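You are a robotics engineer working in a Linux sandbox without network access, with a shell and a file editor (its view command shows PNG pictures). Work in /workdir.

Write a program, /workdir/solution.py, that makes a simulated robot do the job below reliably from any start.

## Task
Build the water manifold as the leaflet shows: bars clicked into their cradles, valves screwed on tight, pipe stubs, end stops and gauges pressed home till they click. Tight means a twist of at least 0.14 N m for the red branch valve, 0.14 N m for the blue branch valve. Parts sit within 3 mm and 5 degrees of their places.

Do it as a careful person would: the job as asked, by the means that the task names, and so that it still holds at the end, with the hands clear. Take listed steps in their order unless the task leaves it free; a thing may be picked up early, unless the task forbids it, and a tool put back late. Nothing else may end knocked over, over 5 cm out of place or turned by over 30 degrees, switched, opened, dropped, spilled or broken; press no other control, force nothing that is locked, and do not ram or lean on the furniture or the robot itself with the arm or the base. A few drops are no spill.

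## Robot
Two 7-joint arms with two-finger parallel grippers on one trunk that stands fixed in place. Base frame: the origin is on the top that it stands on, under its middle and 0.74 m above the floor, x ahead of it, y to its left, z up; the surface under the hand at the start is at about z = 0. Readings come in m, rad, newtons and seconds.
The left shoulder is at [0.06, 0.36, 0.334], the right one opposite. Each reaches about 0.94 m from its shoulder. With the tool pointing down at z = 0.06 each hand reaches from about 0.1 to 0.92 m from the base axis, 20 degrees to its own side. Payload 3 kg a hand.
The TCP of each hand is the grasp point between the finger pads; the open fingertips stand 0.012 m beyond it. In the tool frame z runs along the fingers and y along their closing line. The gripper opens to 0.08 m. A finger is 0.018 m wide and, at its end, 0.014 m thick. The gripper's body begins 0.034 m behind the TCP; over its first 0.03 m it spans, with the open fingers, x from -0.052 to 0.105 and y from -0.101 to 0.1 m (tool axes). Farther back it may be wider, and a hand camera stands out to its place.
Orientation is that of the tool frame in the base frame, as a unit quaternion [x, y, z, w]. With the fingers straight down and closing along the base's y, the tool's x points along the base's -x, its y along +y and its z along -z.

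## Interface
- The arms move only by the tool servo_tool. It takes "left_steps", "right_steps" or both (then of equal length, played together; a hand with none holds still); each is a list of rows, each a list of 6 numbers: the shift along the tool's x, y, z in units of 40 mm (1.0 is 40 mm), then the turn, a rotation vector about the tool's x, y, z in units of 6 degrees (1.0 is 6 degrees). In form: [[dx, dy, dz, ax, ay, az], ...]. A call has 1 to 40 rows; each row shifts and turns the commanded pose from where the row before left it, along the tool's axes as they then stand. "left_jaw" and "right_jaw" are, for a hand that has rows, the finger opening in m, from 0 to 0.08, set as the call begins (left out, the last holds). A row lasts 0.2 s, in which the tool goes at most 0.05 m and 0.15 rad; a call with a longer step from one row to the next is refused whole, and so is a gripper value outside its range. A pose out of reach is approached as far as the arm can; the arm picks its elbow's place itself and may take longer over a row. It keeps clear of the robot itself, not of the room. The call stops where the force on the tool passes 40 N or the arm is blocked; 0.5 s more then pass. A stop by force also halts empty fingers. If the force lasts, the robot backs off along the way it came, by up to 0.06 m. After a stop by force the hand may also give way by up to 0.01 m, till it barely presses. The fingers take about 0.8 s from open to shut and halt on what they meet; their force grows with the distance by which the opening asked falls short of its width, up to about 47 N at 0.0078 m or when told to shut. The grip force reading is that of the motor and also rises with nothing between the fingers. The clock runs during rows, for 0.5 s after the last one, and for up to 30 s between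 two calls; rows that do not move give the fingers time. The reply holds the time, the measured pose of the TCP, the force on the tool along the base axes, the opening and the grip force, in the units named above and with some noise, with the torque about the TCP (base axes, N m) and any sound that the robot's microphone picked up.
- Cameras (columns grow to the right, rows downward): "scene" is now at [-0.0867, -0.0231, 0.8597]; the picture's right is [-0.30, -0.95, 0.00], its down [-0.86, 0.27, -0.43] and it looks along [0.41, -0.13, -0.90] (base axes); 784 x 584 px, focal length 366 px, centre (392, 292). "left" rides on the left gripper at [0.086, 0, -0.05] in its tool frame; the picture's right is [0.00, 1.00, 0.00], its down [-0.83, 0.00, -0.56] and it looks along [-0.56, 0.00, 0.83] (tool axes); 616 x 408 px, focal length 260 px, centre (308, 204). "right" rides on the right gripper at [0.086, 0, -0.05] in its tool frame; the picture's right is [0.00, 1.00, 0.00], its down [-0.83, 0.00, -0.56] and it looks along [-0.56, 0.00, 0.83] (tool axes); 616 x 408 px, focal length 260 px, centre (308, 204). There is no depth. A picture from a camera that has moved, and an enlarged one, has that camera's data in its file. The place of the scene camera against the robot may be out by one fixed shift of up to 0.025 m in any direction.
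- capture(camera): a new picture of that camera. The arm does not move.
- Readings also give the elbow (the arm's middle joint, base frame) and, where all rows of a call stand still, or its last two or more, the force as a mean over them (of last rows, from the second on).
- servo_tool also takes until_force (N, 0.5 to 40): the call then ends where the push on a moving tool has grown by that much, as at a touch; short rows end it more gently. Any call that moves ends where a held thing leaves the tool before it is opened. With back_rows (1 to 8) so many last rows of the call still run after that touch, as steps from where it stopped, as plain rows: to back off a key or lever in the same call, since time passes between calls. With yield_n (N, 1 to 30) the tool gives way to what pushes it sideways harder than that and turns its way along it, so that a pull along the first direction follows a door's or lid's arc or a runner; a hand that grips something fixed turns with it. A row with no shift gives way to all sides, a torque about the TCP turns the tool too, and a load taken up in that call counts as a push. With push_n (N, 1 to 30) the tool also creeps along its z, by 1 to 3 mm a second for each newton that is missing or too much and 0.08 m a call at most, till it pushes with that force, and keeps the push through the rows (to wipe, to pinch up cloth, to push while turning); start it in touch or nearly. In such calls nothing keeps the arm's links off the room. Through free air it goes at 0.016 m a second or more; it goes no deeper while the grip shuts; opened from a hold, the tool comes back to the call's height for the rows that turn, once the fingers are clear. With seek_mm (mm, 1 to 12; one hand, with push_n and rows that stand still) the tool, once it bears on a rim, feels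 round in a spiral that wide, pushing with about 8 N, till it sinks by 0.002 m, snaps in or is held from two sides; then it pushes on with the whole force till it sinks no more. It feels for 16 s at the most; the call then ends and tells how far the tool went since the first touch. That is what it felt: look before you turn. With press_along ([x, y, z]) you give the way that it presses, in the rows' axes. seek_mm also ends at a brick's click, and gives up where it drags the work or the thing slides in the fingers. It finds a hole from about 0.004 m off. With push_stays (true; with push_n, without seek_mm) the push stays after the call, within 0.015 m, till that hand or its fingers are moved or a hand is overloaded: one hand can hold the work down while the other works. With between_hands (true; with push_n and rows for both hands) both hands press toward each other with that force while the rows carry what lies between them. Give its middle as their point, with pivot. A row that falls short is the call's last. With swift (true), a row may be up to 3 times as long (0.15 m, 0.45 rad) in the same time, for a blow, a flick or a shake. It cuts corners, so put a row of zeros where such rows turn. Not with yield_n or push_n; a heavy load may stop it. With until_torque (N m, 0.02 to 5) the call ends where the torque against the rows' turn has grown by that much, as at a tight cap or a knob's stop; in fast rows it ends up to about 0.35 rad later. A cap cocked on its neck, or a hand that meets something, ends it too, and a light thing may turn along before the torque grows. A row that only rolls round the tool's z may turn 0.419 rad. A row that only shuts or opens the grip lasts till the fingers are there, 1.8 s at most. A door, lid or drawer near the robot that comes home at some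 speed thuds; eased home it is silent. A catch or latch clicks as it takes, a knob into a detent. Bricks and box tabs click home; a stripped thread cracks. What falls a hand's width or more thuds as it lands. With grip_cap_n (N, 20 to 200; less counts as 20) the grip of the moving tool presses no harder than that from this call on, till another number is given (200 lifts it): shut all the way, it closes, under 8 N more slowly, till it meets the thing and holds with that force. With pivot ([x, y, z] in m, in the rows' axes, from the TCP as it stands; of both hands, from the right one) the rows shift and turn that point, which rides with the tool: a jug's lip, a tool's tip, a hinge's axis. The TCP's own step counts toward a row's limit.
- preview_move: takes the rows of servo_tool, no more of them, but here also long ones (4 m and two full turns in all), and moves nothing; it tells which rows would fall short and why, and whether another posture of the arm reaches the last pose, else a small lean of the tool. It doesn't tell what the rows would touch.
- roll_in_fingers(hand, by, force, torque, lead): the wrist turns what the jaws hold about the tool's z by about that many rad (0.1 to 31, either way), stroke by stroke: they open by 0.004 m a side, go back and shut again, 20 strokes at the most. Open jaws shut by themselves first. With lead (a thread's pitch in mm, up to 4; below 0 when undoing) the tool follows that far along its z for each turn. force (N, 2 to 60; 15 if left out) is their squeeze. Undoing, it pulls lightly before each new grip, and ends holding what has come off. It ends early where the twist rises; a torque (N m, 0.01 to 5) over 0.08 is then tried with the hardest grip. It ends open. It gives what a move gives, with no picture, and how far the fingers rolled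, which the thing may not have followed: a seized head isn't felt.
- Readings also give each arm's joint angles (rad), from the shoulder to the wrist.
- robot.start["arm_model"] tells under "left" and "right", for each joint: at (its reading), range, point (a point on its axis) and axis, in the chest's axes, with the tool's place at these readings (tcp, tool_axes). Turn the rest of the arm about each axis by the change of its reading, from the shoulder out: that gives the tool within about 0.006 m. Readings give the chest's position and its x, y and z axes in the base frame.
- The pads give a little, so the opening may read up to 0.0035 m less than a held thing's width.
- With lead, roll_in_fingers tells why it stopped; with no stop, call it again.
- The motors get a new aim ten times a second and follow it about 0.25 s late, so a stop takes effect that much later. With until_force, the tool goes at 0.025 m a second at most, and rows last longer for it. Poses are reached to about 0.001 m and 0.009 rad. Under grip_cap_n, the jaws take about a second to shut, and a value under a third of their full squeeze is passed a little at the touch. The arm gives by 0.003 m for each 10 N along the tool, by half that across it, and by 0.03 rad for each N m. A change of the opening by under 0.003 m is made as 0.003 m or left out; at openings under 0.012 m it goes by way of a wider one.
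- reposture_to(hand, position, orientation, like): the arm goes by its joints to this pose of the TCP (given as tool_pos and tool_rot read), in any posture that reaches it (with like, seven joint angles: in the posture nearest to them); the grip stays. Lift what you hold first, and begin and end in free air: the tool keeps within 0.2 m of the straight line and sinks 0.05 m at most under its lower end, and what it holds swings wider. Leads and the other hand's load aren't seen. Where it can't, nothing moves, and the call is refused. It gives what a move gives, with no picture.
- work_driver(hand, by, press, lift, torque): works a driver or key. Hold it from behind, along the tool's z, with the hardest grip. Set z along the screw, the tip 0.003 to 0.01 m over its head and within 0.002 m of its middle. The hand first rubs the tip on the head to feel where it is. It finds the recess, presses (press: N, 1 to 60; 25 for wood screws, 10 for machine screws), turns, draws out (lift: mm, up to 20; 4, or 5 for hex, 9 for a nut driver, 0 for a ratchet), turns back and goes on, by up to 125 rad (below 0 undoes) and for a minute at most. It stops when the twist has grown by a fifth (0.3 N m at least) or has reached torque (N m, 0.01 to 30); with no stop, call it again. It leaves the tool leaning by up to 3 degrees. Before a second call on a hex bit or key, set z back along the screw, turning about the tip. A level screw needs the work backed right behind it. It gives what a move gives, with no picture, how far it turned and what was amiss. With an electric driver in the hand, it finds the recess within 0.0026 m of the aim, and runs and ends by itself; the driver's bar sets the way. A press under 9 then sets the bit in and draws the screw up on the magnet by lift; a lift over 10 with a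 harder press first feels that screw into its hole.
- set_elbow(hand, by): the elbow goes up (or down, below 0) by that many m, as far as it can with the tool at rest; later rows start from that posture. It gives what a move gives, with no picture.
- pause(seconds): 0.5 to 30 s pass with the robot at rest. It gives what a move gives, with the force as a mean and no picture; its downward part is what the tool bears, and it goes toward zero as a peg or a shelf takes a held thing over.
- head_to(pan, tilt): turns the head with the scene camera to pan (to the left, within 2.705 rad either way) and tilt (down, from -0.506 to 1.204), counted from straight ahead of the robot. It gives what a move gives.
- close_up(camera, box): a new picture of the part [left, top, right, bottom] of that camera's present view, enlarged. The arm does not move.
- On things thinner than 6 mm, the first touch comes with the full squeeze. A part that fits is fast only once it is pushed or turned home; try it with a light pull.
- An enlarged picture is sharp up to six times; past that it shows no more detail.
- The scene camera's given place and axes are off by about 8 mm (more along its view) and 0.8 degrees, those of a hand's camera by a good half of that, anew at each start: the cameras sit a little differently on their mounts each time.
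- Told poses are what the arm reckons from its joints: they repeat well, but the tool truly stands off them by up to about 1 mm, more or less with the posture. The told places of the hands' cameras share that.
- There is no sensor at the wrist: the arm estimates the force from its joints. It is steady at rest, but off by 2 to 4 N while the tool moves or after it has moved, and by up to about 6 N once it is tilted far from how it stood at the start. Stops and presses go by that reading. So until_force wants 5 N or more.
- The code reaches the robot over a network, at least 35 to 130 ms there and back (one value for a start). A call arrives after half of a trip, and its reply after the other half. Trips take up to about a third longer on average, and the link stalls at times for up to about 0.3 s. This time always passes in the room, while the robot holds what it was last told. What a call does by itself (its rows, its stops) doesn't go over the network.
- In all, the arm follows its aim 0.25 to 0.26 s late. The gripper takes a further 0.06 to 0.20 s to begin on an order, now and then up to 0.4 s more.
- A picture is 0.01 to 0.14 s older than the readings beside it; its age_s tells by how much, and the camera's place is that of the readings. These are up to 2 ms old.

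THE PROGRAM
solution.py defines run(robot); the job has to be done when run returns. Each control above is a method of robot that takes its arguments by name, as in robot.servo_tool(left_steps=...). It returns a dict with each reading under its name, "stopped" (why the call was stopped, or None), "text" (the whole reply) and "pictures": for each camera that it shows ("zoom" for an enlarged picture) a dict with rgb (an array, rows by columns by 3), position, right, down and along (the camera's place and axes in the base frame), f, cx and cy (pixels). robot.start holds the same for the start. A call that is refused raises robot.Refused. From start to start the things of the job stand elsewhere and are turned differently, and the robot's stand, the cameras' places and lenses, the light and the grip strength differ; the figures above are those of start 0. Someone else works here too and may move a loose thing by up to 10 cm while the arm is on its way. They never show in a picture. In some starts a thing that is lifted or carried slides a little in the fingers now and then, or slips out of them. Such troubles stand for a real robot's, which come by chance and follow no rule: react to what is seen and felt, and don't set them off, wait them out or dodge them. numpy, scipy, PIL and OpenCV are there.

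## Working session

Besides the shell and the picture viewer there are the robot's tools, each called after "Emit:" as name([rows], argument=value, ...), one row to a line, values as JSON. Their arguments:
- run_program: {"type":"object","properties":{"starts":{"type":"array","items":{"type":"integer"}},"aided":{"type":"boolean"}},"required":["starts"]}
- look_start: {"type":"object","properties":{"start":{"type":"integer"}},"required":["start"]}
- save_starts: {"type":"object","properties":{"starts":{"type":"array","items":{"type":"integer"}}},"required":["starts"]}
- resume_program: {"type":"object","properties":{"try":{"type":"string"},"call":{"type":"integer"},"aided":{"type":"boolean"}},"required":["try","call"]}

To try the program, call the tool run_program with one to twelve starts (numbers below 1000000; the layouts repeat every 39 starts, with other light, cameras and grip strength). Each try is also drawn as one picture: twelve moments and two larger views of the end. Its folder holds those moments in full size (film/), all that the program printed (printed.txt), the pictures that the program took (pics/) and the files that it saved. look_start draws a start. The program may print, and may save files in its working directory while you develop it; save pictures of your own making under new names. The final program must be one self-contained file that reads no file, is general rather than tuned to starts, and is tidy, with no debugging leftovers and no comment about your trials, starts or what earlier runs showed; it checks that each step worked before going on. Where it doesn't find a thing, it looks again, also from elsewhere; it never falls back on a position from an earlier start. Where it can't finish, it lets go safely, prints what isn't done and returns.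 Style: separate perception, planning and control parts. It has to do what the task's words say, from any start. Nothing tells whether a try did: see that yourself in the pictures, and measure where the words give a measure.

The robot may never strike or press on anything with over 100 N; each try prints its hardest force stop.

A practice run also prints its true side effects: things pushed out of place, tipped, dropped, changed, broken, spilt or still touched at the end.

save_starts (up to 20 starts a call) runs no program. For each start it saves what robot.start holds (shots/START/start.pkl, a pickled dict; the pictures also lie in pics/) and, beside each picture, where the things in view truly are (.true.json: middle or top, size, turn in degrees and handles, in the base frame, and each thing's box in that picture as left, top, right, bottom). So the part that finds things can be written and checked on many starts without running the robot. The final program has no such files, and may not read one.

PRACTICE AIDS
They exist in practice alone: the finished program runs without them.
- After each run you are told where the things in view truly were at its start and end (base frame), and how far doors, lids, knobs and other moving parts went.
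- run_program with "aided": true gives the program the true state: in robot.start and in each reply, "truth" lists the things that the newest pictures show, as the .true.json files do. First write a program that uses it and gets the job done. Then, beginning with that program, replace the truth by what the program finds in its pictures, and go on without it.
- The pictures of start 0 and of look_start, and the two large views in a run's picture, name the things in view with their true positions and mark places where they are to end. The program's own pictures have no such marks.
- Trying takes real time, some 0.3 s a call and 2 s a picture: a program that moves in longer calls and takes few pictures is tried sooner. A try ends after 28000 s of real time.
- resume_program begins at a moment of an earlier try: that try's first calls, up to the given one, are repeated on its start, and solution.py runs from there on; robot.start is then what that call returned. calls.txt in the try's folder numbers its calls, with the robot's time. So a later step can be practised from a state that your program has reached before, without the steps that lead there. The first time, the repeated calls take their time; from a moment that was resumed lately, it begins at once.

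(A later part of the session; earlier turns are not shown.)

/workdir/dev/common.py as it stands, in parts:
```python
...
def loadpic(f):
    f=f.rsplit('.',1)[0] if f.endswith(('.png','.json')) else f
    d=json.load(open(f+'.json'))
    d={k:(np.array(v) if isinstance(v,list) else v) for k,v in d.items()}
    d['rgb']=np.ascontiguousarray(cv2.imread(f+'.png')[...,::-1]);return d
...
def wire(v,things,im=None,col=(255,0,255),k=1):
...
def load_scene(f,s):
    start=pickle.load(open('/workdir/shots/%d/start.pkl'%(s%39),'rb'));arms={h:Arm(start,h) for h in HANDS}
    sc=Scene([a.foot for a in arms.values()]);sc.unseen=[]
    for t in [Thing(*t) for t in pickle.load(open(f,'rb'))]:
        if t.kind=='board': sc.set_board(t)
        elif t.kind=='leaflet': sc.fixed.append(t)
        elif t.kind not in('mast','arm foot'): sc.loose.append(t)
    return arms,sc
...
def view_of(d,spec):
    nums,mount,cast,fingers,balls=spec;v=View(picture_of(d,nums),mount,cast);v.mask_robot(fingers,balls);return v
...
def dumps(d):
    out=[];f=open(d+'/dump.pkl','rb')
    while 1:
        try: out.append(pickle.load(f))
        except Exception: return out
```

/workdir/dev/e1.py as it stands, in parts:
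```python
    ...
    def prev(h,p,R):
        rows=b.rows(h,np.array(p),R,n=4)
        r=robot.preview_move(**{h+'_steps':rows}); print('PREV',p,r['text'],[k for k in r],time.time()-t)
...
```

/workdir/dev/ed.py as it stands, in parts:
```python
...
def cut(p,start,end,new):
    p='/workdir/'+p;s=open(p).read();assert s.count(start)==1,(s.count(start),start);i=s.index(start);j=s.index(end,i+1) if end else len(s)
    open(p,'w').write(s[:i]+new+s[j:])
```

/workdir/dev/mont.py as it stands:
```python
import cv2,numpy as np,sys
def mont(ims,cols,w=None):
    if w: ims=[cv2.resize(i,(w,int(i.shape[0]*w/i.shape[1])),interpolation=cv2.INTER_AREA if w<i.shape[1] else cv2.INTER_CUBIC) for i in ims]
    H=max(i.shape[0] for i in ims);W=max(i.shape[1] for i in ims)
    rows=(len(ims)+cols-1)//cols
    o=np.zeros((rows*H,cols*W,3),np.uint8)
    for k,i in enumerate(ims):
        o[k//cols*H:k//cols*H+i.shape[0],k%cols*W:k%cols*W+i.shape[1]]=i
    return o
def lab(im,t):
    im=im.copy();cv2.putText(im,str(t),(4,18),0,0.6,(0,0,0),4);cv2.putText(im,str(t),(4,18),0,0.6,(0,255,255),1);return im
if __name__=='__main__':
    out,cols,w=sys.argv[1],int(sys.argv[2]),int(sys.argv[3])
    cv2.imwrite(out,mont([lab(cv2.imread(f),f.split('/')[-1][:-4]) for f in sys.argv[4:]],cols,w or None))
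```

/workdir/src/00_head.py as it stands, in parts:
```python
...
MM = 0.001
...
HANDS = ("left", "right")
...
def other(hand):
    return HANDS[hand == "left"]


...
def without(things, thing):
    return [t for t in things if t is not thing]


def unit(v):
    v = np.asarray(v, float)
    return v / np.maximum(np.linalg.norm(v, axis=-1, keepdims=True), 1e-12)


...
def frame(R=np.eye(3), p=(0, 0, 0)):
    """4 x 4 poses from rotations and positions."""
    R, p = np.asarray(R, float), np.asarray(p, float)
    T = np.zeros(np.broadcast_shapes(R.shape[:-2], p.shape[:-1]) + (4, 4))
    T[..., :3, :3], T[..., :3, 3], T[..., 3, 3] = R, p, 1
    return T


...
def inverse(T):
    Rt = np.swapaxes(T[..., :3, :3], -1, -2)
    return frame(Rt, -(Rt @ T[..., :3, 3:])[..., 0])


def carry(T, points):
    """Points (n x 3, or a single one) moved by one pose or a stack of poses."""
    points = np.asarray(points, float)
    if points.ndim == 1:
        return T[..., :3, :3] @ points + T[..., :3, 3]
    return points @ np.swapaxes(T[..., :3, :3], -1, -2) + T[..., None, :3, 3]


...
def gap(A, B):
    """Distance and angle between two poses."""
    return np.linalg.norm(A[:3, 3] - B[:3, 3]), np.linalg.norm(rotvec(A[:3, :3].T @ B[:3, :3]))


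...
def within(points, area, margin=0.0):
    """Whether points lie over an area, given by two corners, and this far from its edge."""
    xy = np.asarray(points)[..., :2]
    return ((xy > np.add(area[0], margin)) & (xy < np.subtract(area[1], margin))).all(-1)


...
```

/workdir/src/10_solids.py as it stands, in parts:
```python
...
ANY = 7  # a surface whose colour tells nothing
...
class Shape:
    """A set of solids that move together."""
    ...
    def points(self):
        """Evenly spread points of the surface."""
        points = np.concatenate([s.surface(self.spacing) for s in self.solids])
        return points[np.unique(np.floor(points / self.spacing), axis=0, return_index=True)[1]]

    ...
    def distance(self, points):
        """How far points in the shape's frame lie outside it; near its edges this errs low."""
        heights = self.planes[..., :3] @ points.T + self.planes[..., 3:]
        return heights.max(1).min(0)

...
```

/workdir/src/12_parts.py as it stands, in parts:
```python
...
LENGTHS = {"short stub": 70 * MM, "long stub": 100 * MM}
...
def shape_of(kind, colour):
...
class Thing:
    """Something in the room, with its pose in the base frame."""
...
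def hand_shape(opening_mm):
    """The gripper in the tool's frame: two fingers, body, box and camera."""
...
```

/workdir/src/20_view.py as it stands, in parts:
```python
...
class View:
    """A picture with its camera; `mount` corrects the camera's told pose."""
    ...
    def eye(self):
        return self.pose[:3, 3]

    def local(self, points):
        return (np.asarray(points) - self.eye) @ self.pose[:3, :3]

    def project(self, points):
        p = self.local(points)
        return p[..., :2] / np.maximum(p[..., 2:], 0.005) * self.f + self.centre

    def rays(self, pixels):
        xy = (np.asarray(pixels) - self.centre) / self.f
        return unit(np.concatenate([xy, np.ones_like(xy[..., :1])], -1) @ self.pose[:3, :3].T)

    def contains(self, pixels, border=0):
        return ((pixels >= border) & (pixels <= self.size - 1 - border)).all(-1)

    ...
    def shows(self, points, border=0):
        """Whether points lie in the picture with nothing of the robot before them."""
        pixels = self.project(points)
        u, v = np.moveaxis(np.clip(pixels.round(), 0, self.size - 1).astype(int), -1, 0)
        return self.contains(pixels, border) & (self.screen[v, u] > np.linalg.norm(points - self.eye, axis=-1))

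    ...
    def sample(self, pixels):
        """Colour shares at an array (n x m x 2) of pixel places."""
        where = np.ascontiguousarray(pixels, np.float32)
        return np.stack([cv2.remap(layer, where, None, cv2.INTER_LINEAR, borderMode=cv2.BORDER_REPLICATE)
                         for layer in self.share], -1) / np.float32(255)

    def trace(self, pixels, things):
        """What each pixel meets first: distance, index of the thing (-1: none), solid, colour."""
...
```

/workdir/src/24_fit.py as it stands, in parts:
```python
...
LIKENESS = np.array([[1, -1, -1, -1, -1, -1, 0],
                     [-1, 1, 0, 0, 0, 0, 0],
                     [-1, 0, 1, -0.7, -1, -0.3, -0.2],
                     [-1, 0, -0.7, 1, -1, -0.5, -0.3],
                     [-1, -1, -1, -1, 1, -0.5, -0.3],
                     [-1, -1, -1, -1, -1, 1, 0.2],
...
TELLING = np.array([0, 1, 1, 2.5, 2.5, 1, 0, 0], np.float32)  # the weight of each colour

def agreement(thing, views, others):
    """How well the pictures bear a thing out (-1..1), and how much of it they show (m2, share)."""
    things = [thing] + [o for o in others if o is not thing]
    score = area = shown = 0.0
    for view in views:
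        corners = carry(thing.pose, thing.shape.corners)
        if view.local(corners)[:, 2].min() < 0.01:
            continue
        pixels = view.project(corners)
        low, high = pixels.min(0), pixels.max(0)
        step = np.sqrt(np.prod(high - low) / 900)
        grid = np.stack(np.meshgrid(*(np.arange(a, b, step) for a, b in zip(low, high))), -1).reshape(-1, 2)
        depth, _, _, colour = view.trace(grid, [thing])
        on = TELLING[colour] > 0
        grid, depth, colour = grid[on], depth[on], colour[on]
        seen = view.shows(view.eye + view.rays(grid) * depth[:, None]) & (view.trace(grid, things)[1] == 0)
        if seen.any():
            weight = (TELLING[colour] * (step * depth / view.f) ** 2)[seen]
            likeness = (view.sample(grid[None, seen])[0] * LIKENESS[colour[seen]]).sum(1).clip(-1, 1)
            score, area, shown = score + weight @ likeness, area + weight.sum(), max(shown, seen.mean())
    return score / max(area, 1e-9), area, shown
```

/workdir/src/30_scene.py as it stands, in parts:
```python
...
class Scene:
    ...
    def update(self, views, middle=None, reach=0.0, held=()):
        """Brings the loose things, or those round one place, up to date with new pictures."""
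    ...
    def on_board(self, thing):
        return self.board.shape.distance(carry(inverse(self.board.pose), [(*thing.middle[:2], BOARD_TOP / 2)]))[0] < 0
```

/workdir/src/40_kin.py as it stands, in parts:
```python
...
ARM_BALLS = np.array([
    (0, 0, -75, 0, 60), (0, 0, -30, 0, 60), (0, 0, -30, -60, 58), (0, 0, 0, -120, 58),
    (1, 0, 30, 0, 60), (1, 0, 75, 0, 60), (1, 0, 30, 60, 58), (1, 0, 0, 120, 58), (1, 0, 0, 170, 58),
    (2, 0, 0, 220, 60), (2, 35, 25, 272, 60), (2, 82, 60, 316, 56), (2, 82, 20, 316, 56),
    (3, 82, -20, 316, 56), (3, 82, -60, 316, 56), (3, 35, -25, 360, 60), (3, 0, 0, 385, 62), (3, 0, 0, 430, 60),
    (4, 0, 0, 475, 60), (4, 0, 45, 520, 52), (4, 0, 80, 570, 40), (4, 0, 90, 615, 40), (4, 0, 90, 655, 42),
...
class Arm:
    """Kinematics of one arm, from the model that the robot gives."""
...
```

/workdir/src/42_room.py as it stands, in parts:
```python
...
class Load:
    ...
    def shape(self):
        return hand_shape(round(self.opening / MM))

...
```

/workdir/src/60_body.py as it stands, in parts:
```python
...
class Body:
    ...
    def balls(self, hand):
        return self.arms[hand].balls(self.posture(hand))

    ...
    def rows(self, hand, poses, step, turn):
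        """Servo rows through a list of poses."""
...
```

```bash
cd /workdir && cat > dev/q3.py <<'E'
from common import *
D=pickle.load(open('v/bound.pkl','rb'))
_,start=pickle.load(open('runs/031_start0/prev.pkl','rb'));arms={h:Arm(start,h) for h in HANDS}
sh=hand_shape(40);names=['f','f2','f','f2','body','box','stalk','cam'];R=[]
for hand,which,q,qo,T,w,s in D:
    arm=arms[hand];b=arm.balls(q);o=arms[other(hand)].balls(qo);res={}
    for c in (arm.foot,arms[other(hand)].foot):
        th=Thing('arm foot',ANY,frame(p=c));P=carry(inverse(T),th.points);d=[Shape([so]).distance(P).min() for so in sh.solids];j=np.argmin(d)
        if d[j]<res.get('hf',(1,))[0]: res['hf']=(d[j],names[j],(th.points[Shape([sh.solids[j]]).distance(P).argmin()]-c)*1e3)
        far=np.flatnonzero(arm.ball_links[:-6]>=4);d=th.shape.distance(carry(inverse(th.pose),b[far,:3]))-b[far,3]
        if d.min()<res.get('lf',(1,))[0]: res['lf']=(d.min(),far[d.argmin()])
    for nm,bb in (('t',b[arm.ball_links<=1]),('o',o)):
        res['h'+nm]=((sh.distance(carry(inverse(T),bb[:,:3]))-bb[:,3]).min(),)
        wr=b[len(ARM_BALLS)-6:-6] if nm=='t' else b[:-6];res['l'+nm]=((np.linalg.norm(wr[:,None,:3]-bb[None,:,:3],axis=-1)-wr[:,None,3]-bb[None,:,3]).min(),)
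    P=carry(T,sh.points);j=np.linalg.norm(P[:,:2],axis=1).argmin();wb=b[len(ARM_BALLS)-4:-6];d=np.linalg.norm(wb[:,:2],axis=1)-wb[:,3]
    R.append((which,res,(np.linalg.norm(P[j,:2]),P[j]*1e3,d.min(),wb[d.argmin(),:3]*1e3)))
for cat in ('hf','lf','ht','lt','ho','lo'):
    l=[r[1][cat] for r in R if r[0]!=1 and min(r[1],key=lambda k:r[1][k][0]-(0.008 if k=='hf' else 0))==cat]
    print(cat,len(l),np.percentile([x[0]*1e3 for x in l],[0,25,50,75,90,100]).round() if l else '')
    if cat=='hf':
        for x in sorted(l,key=lambda x:-x[0])[:60:3]: print('   %.0f'%(x[0]*1e3),x[1],x[2].round())
print('mast')
for r in [r for r in R if r[0]==1][::6]: print('hand %.0f'%(r[2][0]*1e3),r[2][1].round(),'wrist %.0f'%(r[2][2]*1e3),r[2][3].round())
E
python3 dev/q3.py
```

```text
hf 136 [-2. 15. 19. 23. 26. 63.]
   63 box [ 58. -28. 139.]
   32 f [78. 20.  0.]
   31 body [ 19. -67. 103.]
   28 body [ 35. -67.  36.]
   26 body [ 60. -45.  63.]
   26 body [60. 49. 50.]
   25 cam [ 59. -31. 120.]
   25 body [ 60. -53.  31.]
   24 body [-16. -79.  88.]
   24 cam [ 56. -41. 101.]
   23 body [ 60. -55.  25.]
   23 cam [ 51. -49. 101.]
   23 cam [ 48.  47. 120.]
   22 body [-11.  84.  51.]
   22 cam [ 18. -71.  88.]
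   22 body [77. 18. 38.]
   22 body [76. 22. 31.]
   21 body [73. 23. 50.]
   21 body [ 73. -29.  25.]
   20 body [41. 57. 88.]
lf 5 [-34. -29. -12. -10.  -3.   2.]
ht 6 [-8.  9. 12. 17. 21. 23.]
lt 54 [-24. -14.   1.  11.  28.  32.]
ho 6 [-9.  1.  7. 12. 13. 14.]
lo 65 [-37.   1.   5.  11.  16.  22.]
mast
hand 36 [ 23. -27. 151.] wrist 101 [152. -42. 251.]
hand 21 [ -6. -20. 170.] wrist 43 [ 98. -16. 312.]
hand 19 [  9.  17. 189.] wrist 51 [ 74.  27. 211.]
hand 24 [ 18.  16. 107.] wrist 71 [ 96.  18. 128.]
hand 0 [  0.   0. 177.] wrist 32 [ 44. -16. 235.]
hand 106 [103. -24.  84.] wrist -0 [ 22. -47. 193.]
hand 90 [ 88. -18. 172.] wrist -34 [ 16.  -9. 325.]
hand 41 [ 38. -16.  84.] wrist 0 [ 51. -11. 252.]
hand 25 [ 21.  14. 120.] wrist 2 [ 37. -39. 252.]
hand 30 [ 20.  22. 122.] wrist 39 [ 44.  30. 136.]
hand 32 [ 27.  17. 130.] wrist 50 [ 56.  31. 136.]
hand 47 [42. 22. 74.] wrist 60 [114.  21. 232.]
hand 19 [  7.  17. 188.] wrist 36 [ 23.  59. 272.]
hand 34 [11. 31. 58.] wrist 69 [ 51.  82. 129.]
hand 25 [ 24.   7. 104.] wrist 27 [ 50. -20. 127.]
hand 43 [ 34. -28.  16.] wrist 102 [134. -83. 225.]
hand 22 [ 17.  13. 203.] wrist -22 [ 21.  27. 304.]
hand 38 [ 36. -11.  75.] wrist 53 [104. -33. 224.]
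hand 27 [ 25.  11. 120.] wrist 45 [ 72.  -7. 171.]
hand 30 [ -1. -30. 130.] wrist 41 [ 25. -63. 144.]
hand 14 [ -4. -13. 208.] wrist 21 [ 18. -44. 226.]
hand 32 [ 25. -20. 162.] wrist 26 [ 37. -38. 176.]
hand 55 [ 47. -29.  48.] wrist 100 [ 113. -107.  260.]
hand 9 [  3.  -9. 170.] wrist 60 [ 72. -92. 312.]
hand 79 [ 75.  24. 121.] wrist -17 [ 34. -20. 205.]
hand 73 [ 70.  20. 121.] wrist -19 [ 29. -23. 205.]
hand 35 [-3. 35. 96.] wrist 23 [ 76. -23. 228.]
```

```bash
cd /workdir && cat > dev/q4.py <<'E'
from common import *
D=pickle.load(open('v/bound.pkl','rb'))
_,start=pickle.load(open('runs/031_start0/prev.pkl','rb'));arms={h:Arm(start,h) for h in HANDS}
sh=hand_shape(40);g=np.arange(-100,140,2)*MM;X,Y=np.meshgrid(g,g-.02);rows=[]
for nm in ('mast','arm foot'):
    ims=[]
    for z in (20,50,80,110,150,200,240):
        P=np.c_[X.ravel(),Y.ravel(),np.full(X.size,z*MM)];cnt=np.zeros(len(P))
        for hand,which,q,qo,T,w,s in D:
            if (which==1)!=(nm=='mast'): continue
            c=np.zeros(3) if which==1 else arms[hand if which==0 else other(hand)].foot
            cnt+=sh.distance(carry(inverse(T),P+c))<0
        im=np.zeros((len(P),3),'u1');im[cnt>0]=(0,120,0);im[cnt>2]=(0,200,0);im[shape_of(nm,ANY).distance(P)<0,2]=255
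        im=cv2.resize(im.reshape(X.shape+(3,)),None,fx=2,fy=2,interpolation=0);im[::50]=90;im[:,::50]=90;ims.append(lab(im,z))
    rows.append(np.hstack(ims))
cv2.imwrite('v/a.png',np.vstack(rows))
E
timeout 500 python3 dev/q4.py; python3 - <<'E'
import sys;sys.path.insert(0,'/workdir/dev')
from common import *
import glob
best=[]
for d in glob.glob('/workdir/runs/030_start*'):
    for f in glob.glob(d+'/pics/*_left.json')+glob.glob(d+'/pics/*_right.json'):
        j=json.load(open(f));p=np.array(j['position']);a=np.array(j['along']);u=unit(np.array([-.02,0,.15])-p)
        if u@a>.8 and np.linalg.norm(p[:2])<.5: best.append((abs(unit(p[:2])[1]),u@a,f))
best.sort(reverse=True);ims=[]
for _,_,f in best[0:60:20]:
    v=View(loadpic(f));ims.append(wire(v,[Thing('mast',ANY,np.eye(4))]))
a=cv2.imread('/workdir/v/a.png');b=np.hstack(ims);b=cv2.resize(b,(a.shape[1],b.shape[0]*a.shape[1]//b.shape[1]));cv2.imwrite('/workdir/v/a.png',np.vstack([a,b]))
E
```

```text
(no output)
```

View /workdir/v/a.png

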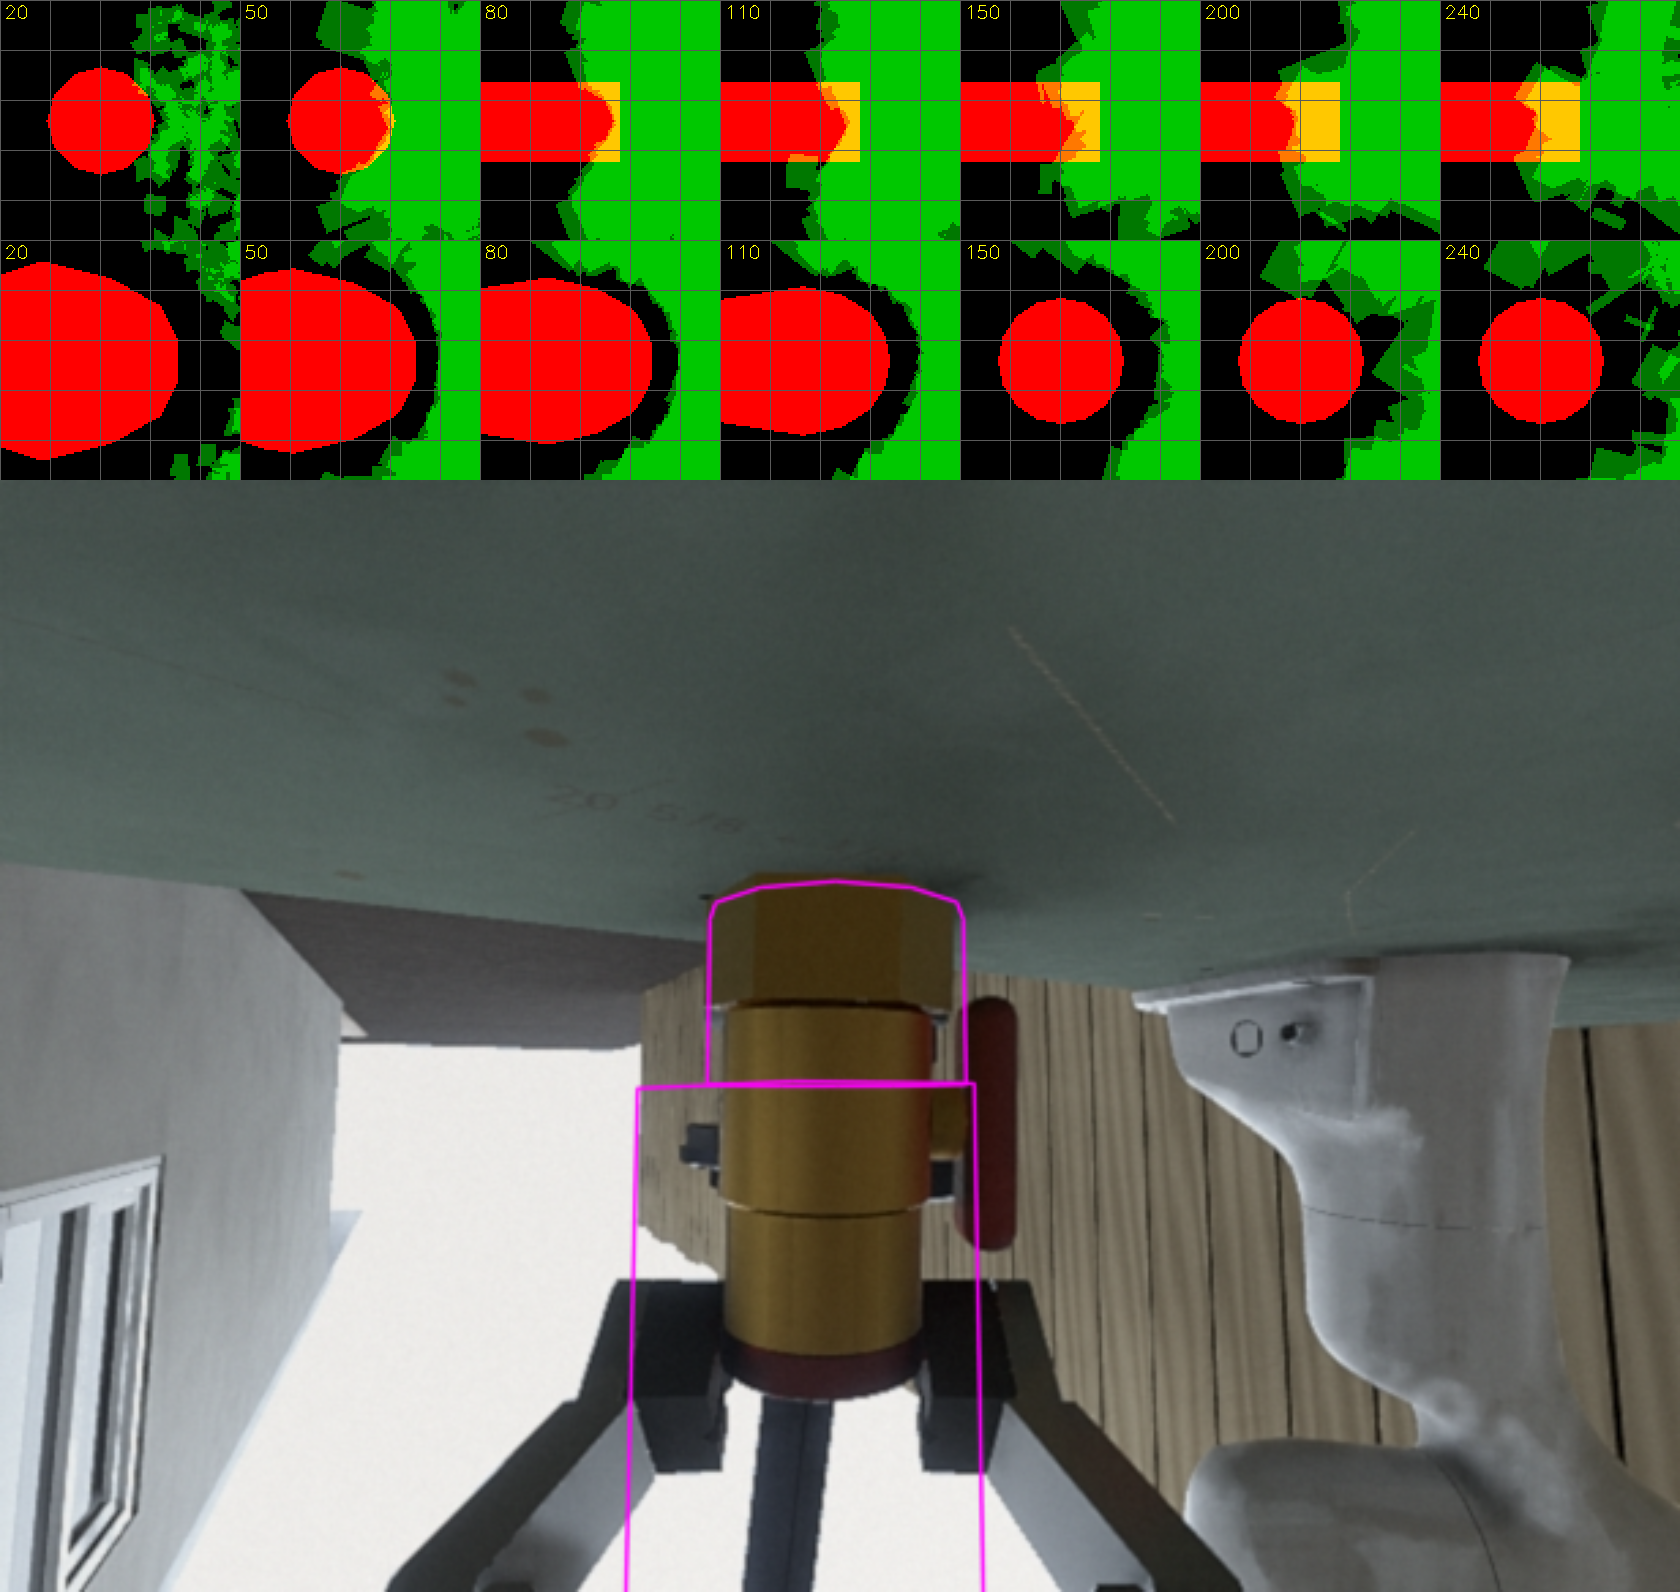

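```bash
cd /workdir && cat src/10_solids.py | sed -n 5,82p; cat > dev/p1.py <<'E'
from ed import *
cut('src/24_fit.py','def agreement(',None,'''def agreement(thing, views, others):
    """How well the pictures bear a thing out (-1..1), and how much of it they show (m2, share).

    Where another thing of the same colour stands behind it, a picture tells nothing.
    """
    others, points = without(others, thing), thing.points[::5]
    score = area = shown = 0.0
    for view in views:
        pixels = view.project(np.r_[points, carry(thing.pose, thing.shape.corners)])
        in_frame = (view.contains(pixels[:len(points)]) & (view.local(points)[:, 2] > 0.01)).mean()
        if in_frame < 0.05:
            continue
        low, high = np.maximum(pixels.min(0), 0), np.minimum(pixels.max(0), view.size - 1)
        step = np.sqrt(np.prod(high - low) / 900)
        grid = np.stack(np.meshgrid(*(np.arange(a, b, step) for a, b in zip(low, high))), -1).reshape(-1, 2)
        depth, _, _, colour = view.trace(grid, [thing])
        on = TELLING[colour] > 0
        grid, depth, colour = grid[on], depth[on], colour[on]
        other_depth, _, _, other_colour = view.trace(grid, others)
        seen = view.shows(view.eye + view.rays(grid) * depth[:, None]) & (depth < other_depth)
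        telling = seen & (colour != other_colour)
        if telling.any():
            weight = (TELLING[colour] * (step * depth / view.f) ** 2)[telling]
            likeness = (view.sample(grid[None, telling])[0] * LIKENESS[colour[telling]]).sum(1).clip(-1, 1)
            score, area, shown = score + weight @ likeness, area + weight.sum(), max(shown, in_frame * seen.mean())
    return score / max(area, 1e-9), area, shown
''')
E
cat dev/ed.py; cat > dev/t_upd.py <<'E'
"""replay local updates of traced runs; report changes of racked stubs"""
from common import *
run=sys.argv[1];tot=0;bad=0
for s in sys.argv[2:]:
    d='runs/%s_start%s'%(run,s);_,sc0=load_scene(d+'/scene.pkl',int(s))
    true=[t for t in sc0.loose if t.racked]
    for tag,n,specs,things,extra in dumps(d):
        if tag!='update' or not extra or not specs: continue
        pickle.dump(things,open('/tmp/sc%s.pkl'%s,'wb'));_,sc=load_scene('/tmp/sc%s.pkl'%s,int(s))
        sc.mounted=[t for t in sc.loose if sc.on_board(t)];sc.loose=[t for t in sc.loose if t not in sc.mounted]
        if not any(within(t.middle,sc.area(*extra)) for t in true): continue
        have=[Thing(t.kind,t.colour,t.pose) for t in true if not any(m.kind in LENGTHS for m in sc.mounted)]
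        if not have: continue
        sc.loose=[t for t in sc.loose if not t.racked]+have;before=list(sc.loose)
        sc.update([view_of(d,p) for p in specs],*extra);tot+=1
        new=[t for t in sc.loose if t not in before];gone=[t for t in before if t not in sc.loose]
        ch=[('+',t) for t in new if not any(str(g)==str(t) and gap(g.pose,t.pose)[0]<.01 for g in gone)]+[('-',t) for t in gone if not any(str(g)==str(t) and gap(g.pose,t.pose)[0]<.01 for g in new)]
        if ch: bad+=1;print(s,n,len(specs),[(a,str(t),(t.middle*1e3).round().tolist()) for a,t in ch],flush=True)
print(tot,bad)
E
```

```text
# ======================================================================================

BENCH, WOOD, BRASS, RED, BLUE, WHITE, GREY = range(7)
ANY = 7  # a surface whose colour tells nothing


class Solid:
    """A convex body of one colour."""

    def __init__(self, colour, corners):
        self.colour, self.corners = colour, np.asarray(corners, float) * MM
        hull = ConvexHull(self.corners)
        self.planes = np.unique(hull.equations.round(7) + 0.0, axis=0)
        self.faces = self.corners[hull.simplices]

    def surface(self, spacing):
        """Points all over the surface, those on the rims of the faces first."""
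        rims, inside = [self.corners], []
        for face in self.faces:
            n = int(np.linalg.norm(face - np.roll(face, 1, 0), axis=1).max() / spacing) + 2
            i, j = np.triu_indices(n + 1)
            weights = np.c_[i, j - i, n - j] / n
            rims.append(weights[weights.min(1) == 0] @ face)
            inside.append(weights[weights.min(1) > 0] @ face)
        return np.concatenate(rims + inside)


def box(colour, x, y, z, pose=np.eye(4)):
    return Solid(colour, carry(pose, list(itertools.product(x, y, z))))


def lathe(colour, profile, sides=24, pose=np.eye(4)):
    """A body of revolution about z from (radius, z) pairs."""
    a = np.arange(sides) * 2 * np.pi / sides
    rings = [np.stack([r * np.cos(a), r * np.sin(a), np.full(sides, z)], -1) for r, z in profile]
    return Solid(colour, carry(pose, np.concatenate(rings)))


def rod(colour, radius, z0, z1, sides=24, pose=np.eye(4)):
    return lathe(colour, [(radius, z0), (radius, z1)], sides, pose)


class Shape:
    """A set of solids that move together."""

    def __init__(self, solids, spacing=4 * MM):
        self.solids, self.spacing = solids, spacing
        self.colours = np.array([s.colour for s in solids])
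        self.corners = np.concatenate([s.corners for s in solids])
        self.middle = (self.corners.min(0) + self.corners.max(0)) / 2
        self.radius = np.linalg.norm(self.corners - self.middle, axis=1).max()
        most = max(len(s.planes) for s in solids)
        self.planes = np.array([np.resize(s.planes, (most, 4)) for s in solids])

    def points(self):
        """Evenly spread points of the surface."""
        points = np.concatenate([s.surface(self.spacing) for s in self.solids])
        return points[np.unique(np.floor(points / self.spacing), axis=0, return_index=True)[1]]

    def cores(self):
        """Points well inside the solids."""
        return np.concatenate([(s.corners[::1 + len(s.corners) // 12] + s.corners.mean(0)) / 2 for s in self.solids])

    def distance(self, points):
        """How far points in the shape's frame lie outside it; near its edges this errs low."""
        heights = self.planes[..., :3] @ points.T + self.planes[..., 3:]
        return heights.max(1).min(0)

    def hit(self, origin, rays):
        """Distance along each unit ray to each solid, inf where it misses."""
        slope = self.planes[..., :3] @ rays.T
        height = (self.planes[..., :3] @ origin + self.planes[..., 3])[..., None]
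        t = -height / np.where(np.abs(slope) < 1e-9, 1e-9, slope)
        enter = np.where(slope < -1e-9, t, -np.inf).max(1)
        leave = np.where(slope < -1e-9, np.inf, t).min(1)
        return np.where((enter < leave) & (enter > 0), enter, np.inf).T
def sub(p,*pairs):
    p='/workdir/'+p;s=open(p).read()
    for a,b in zip(pairs[::2],pairs[1::2]):
        assert s.count(a)==1,(p,s.count(a),a[:70]);s=s.replace(a,b)
    open(p,'w').write(s)
def cut(p,start,end,new):
    p='/workdir/'+p;s=open(p).read();assert s.count(start)==1,(s.count(start),start);i=s.index(start);j=s.index(end,i+1) if end else len(s)
    open(p,'w').write(s[:i]+new+s[j:])
```

```bash
cd /workdir; ls; wc -l src/*.py; cat dev/mkt.sh
```

```text
dev
pics
runs
shots
solution.py
src
start0
v
   124 src/00_head.py
    82 src/10_solids.py
   155 src/12_parts.py
   126 src/20_view.py
   175 src/24_fit.py
   228 src/26_find.py
    87 src/30_scene.py
   141 src/40_kin.py
   170 src/42_room.py
    65 src/44_station.py
   114 src/46_grasp.py
   274 src/48_plan.py
   133 src/60_body.py
   129 src/62_pilot.py
   284 src/70_skills.py
   119 src/80_job.py
  2406 total
#!/bin/bash
# traced build; optional extra file
cd /workdir; cat src/*.py dev/trace.py $1 > solution.py; python3 -m pyflakes solution.py 2>/dev/null | head; python3 -c "import ast;ast.parse(open('solution.py').read())"
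```

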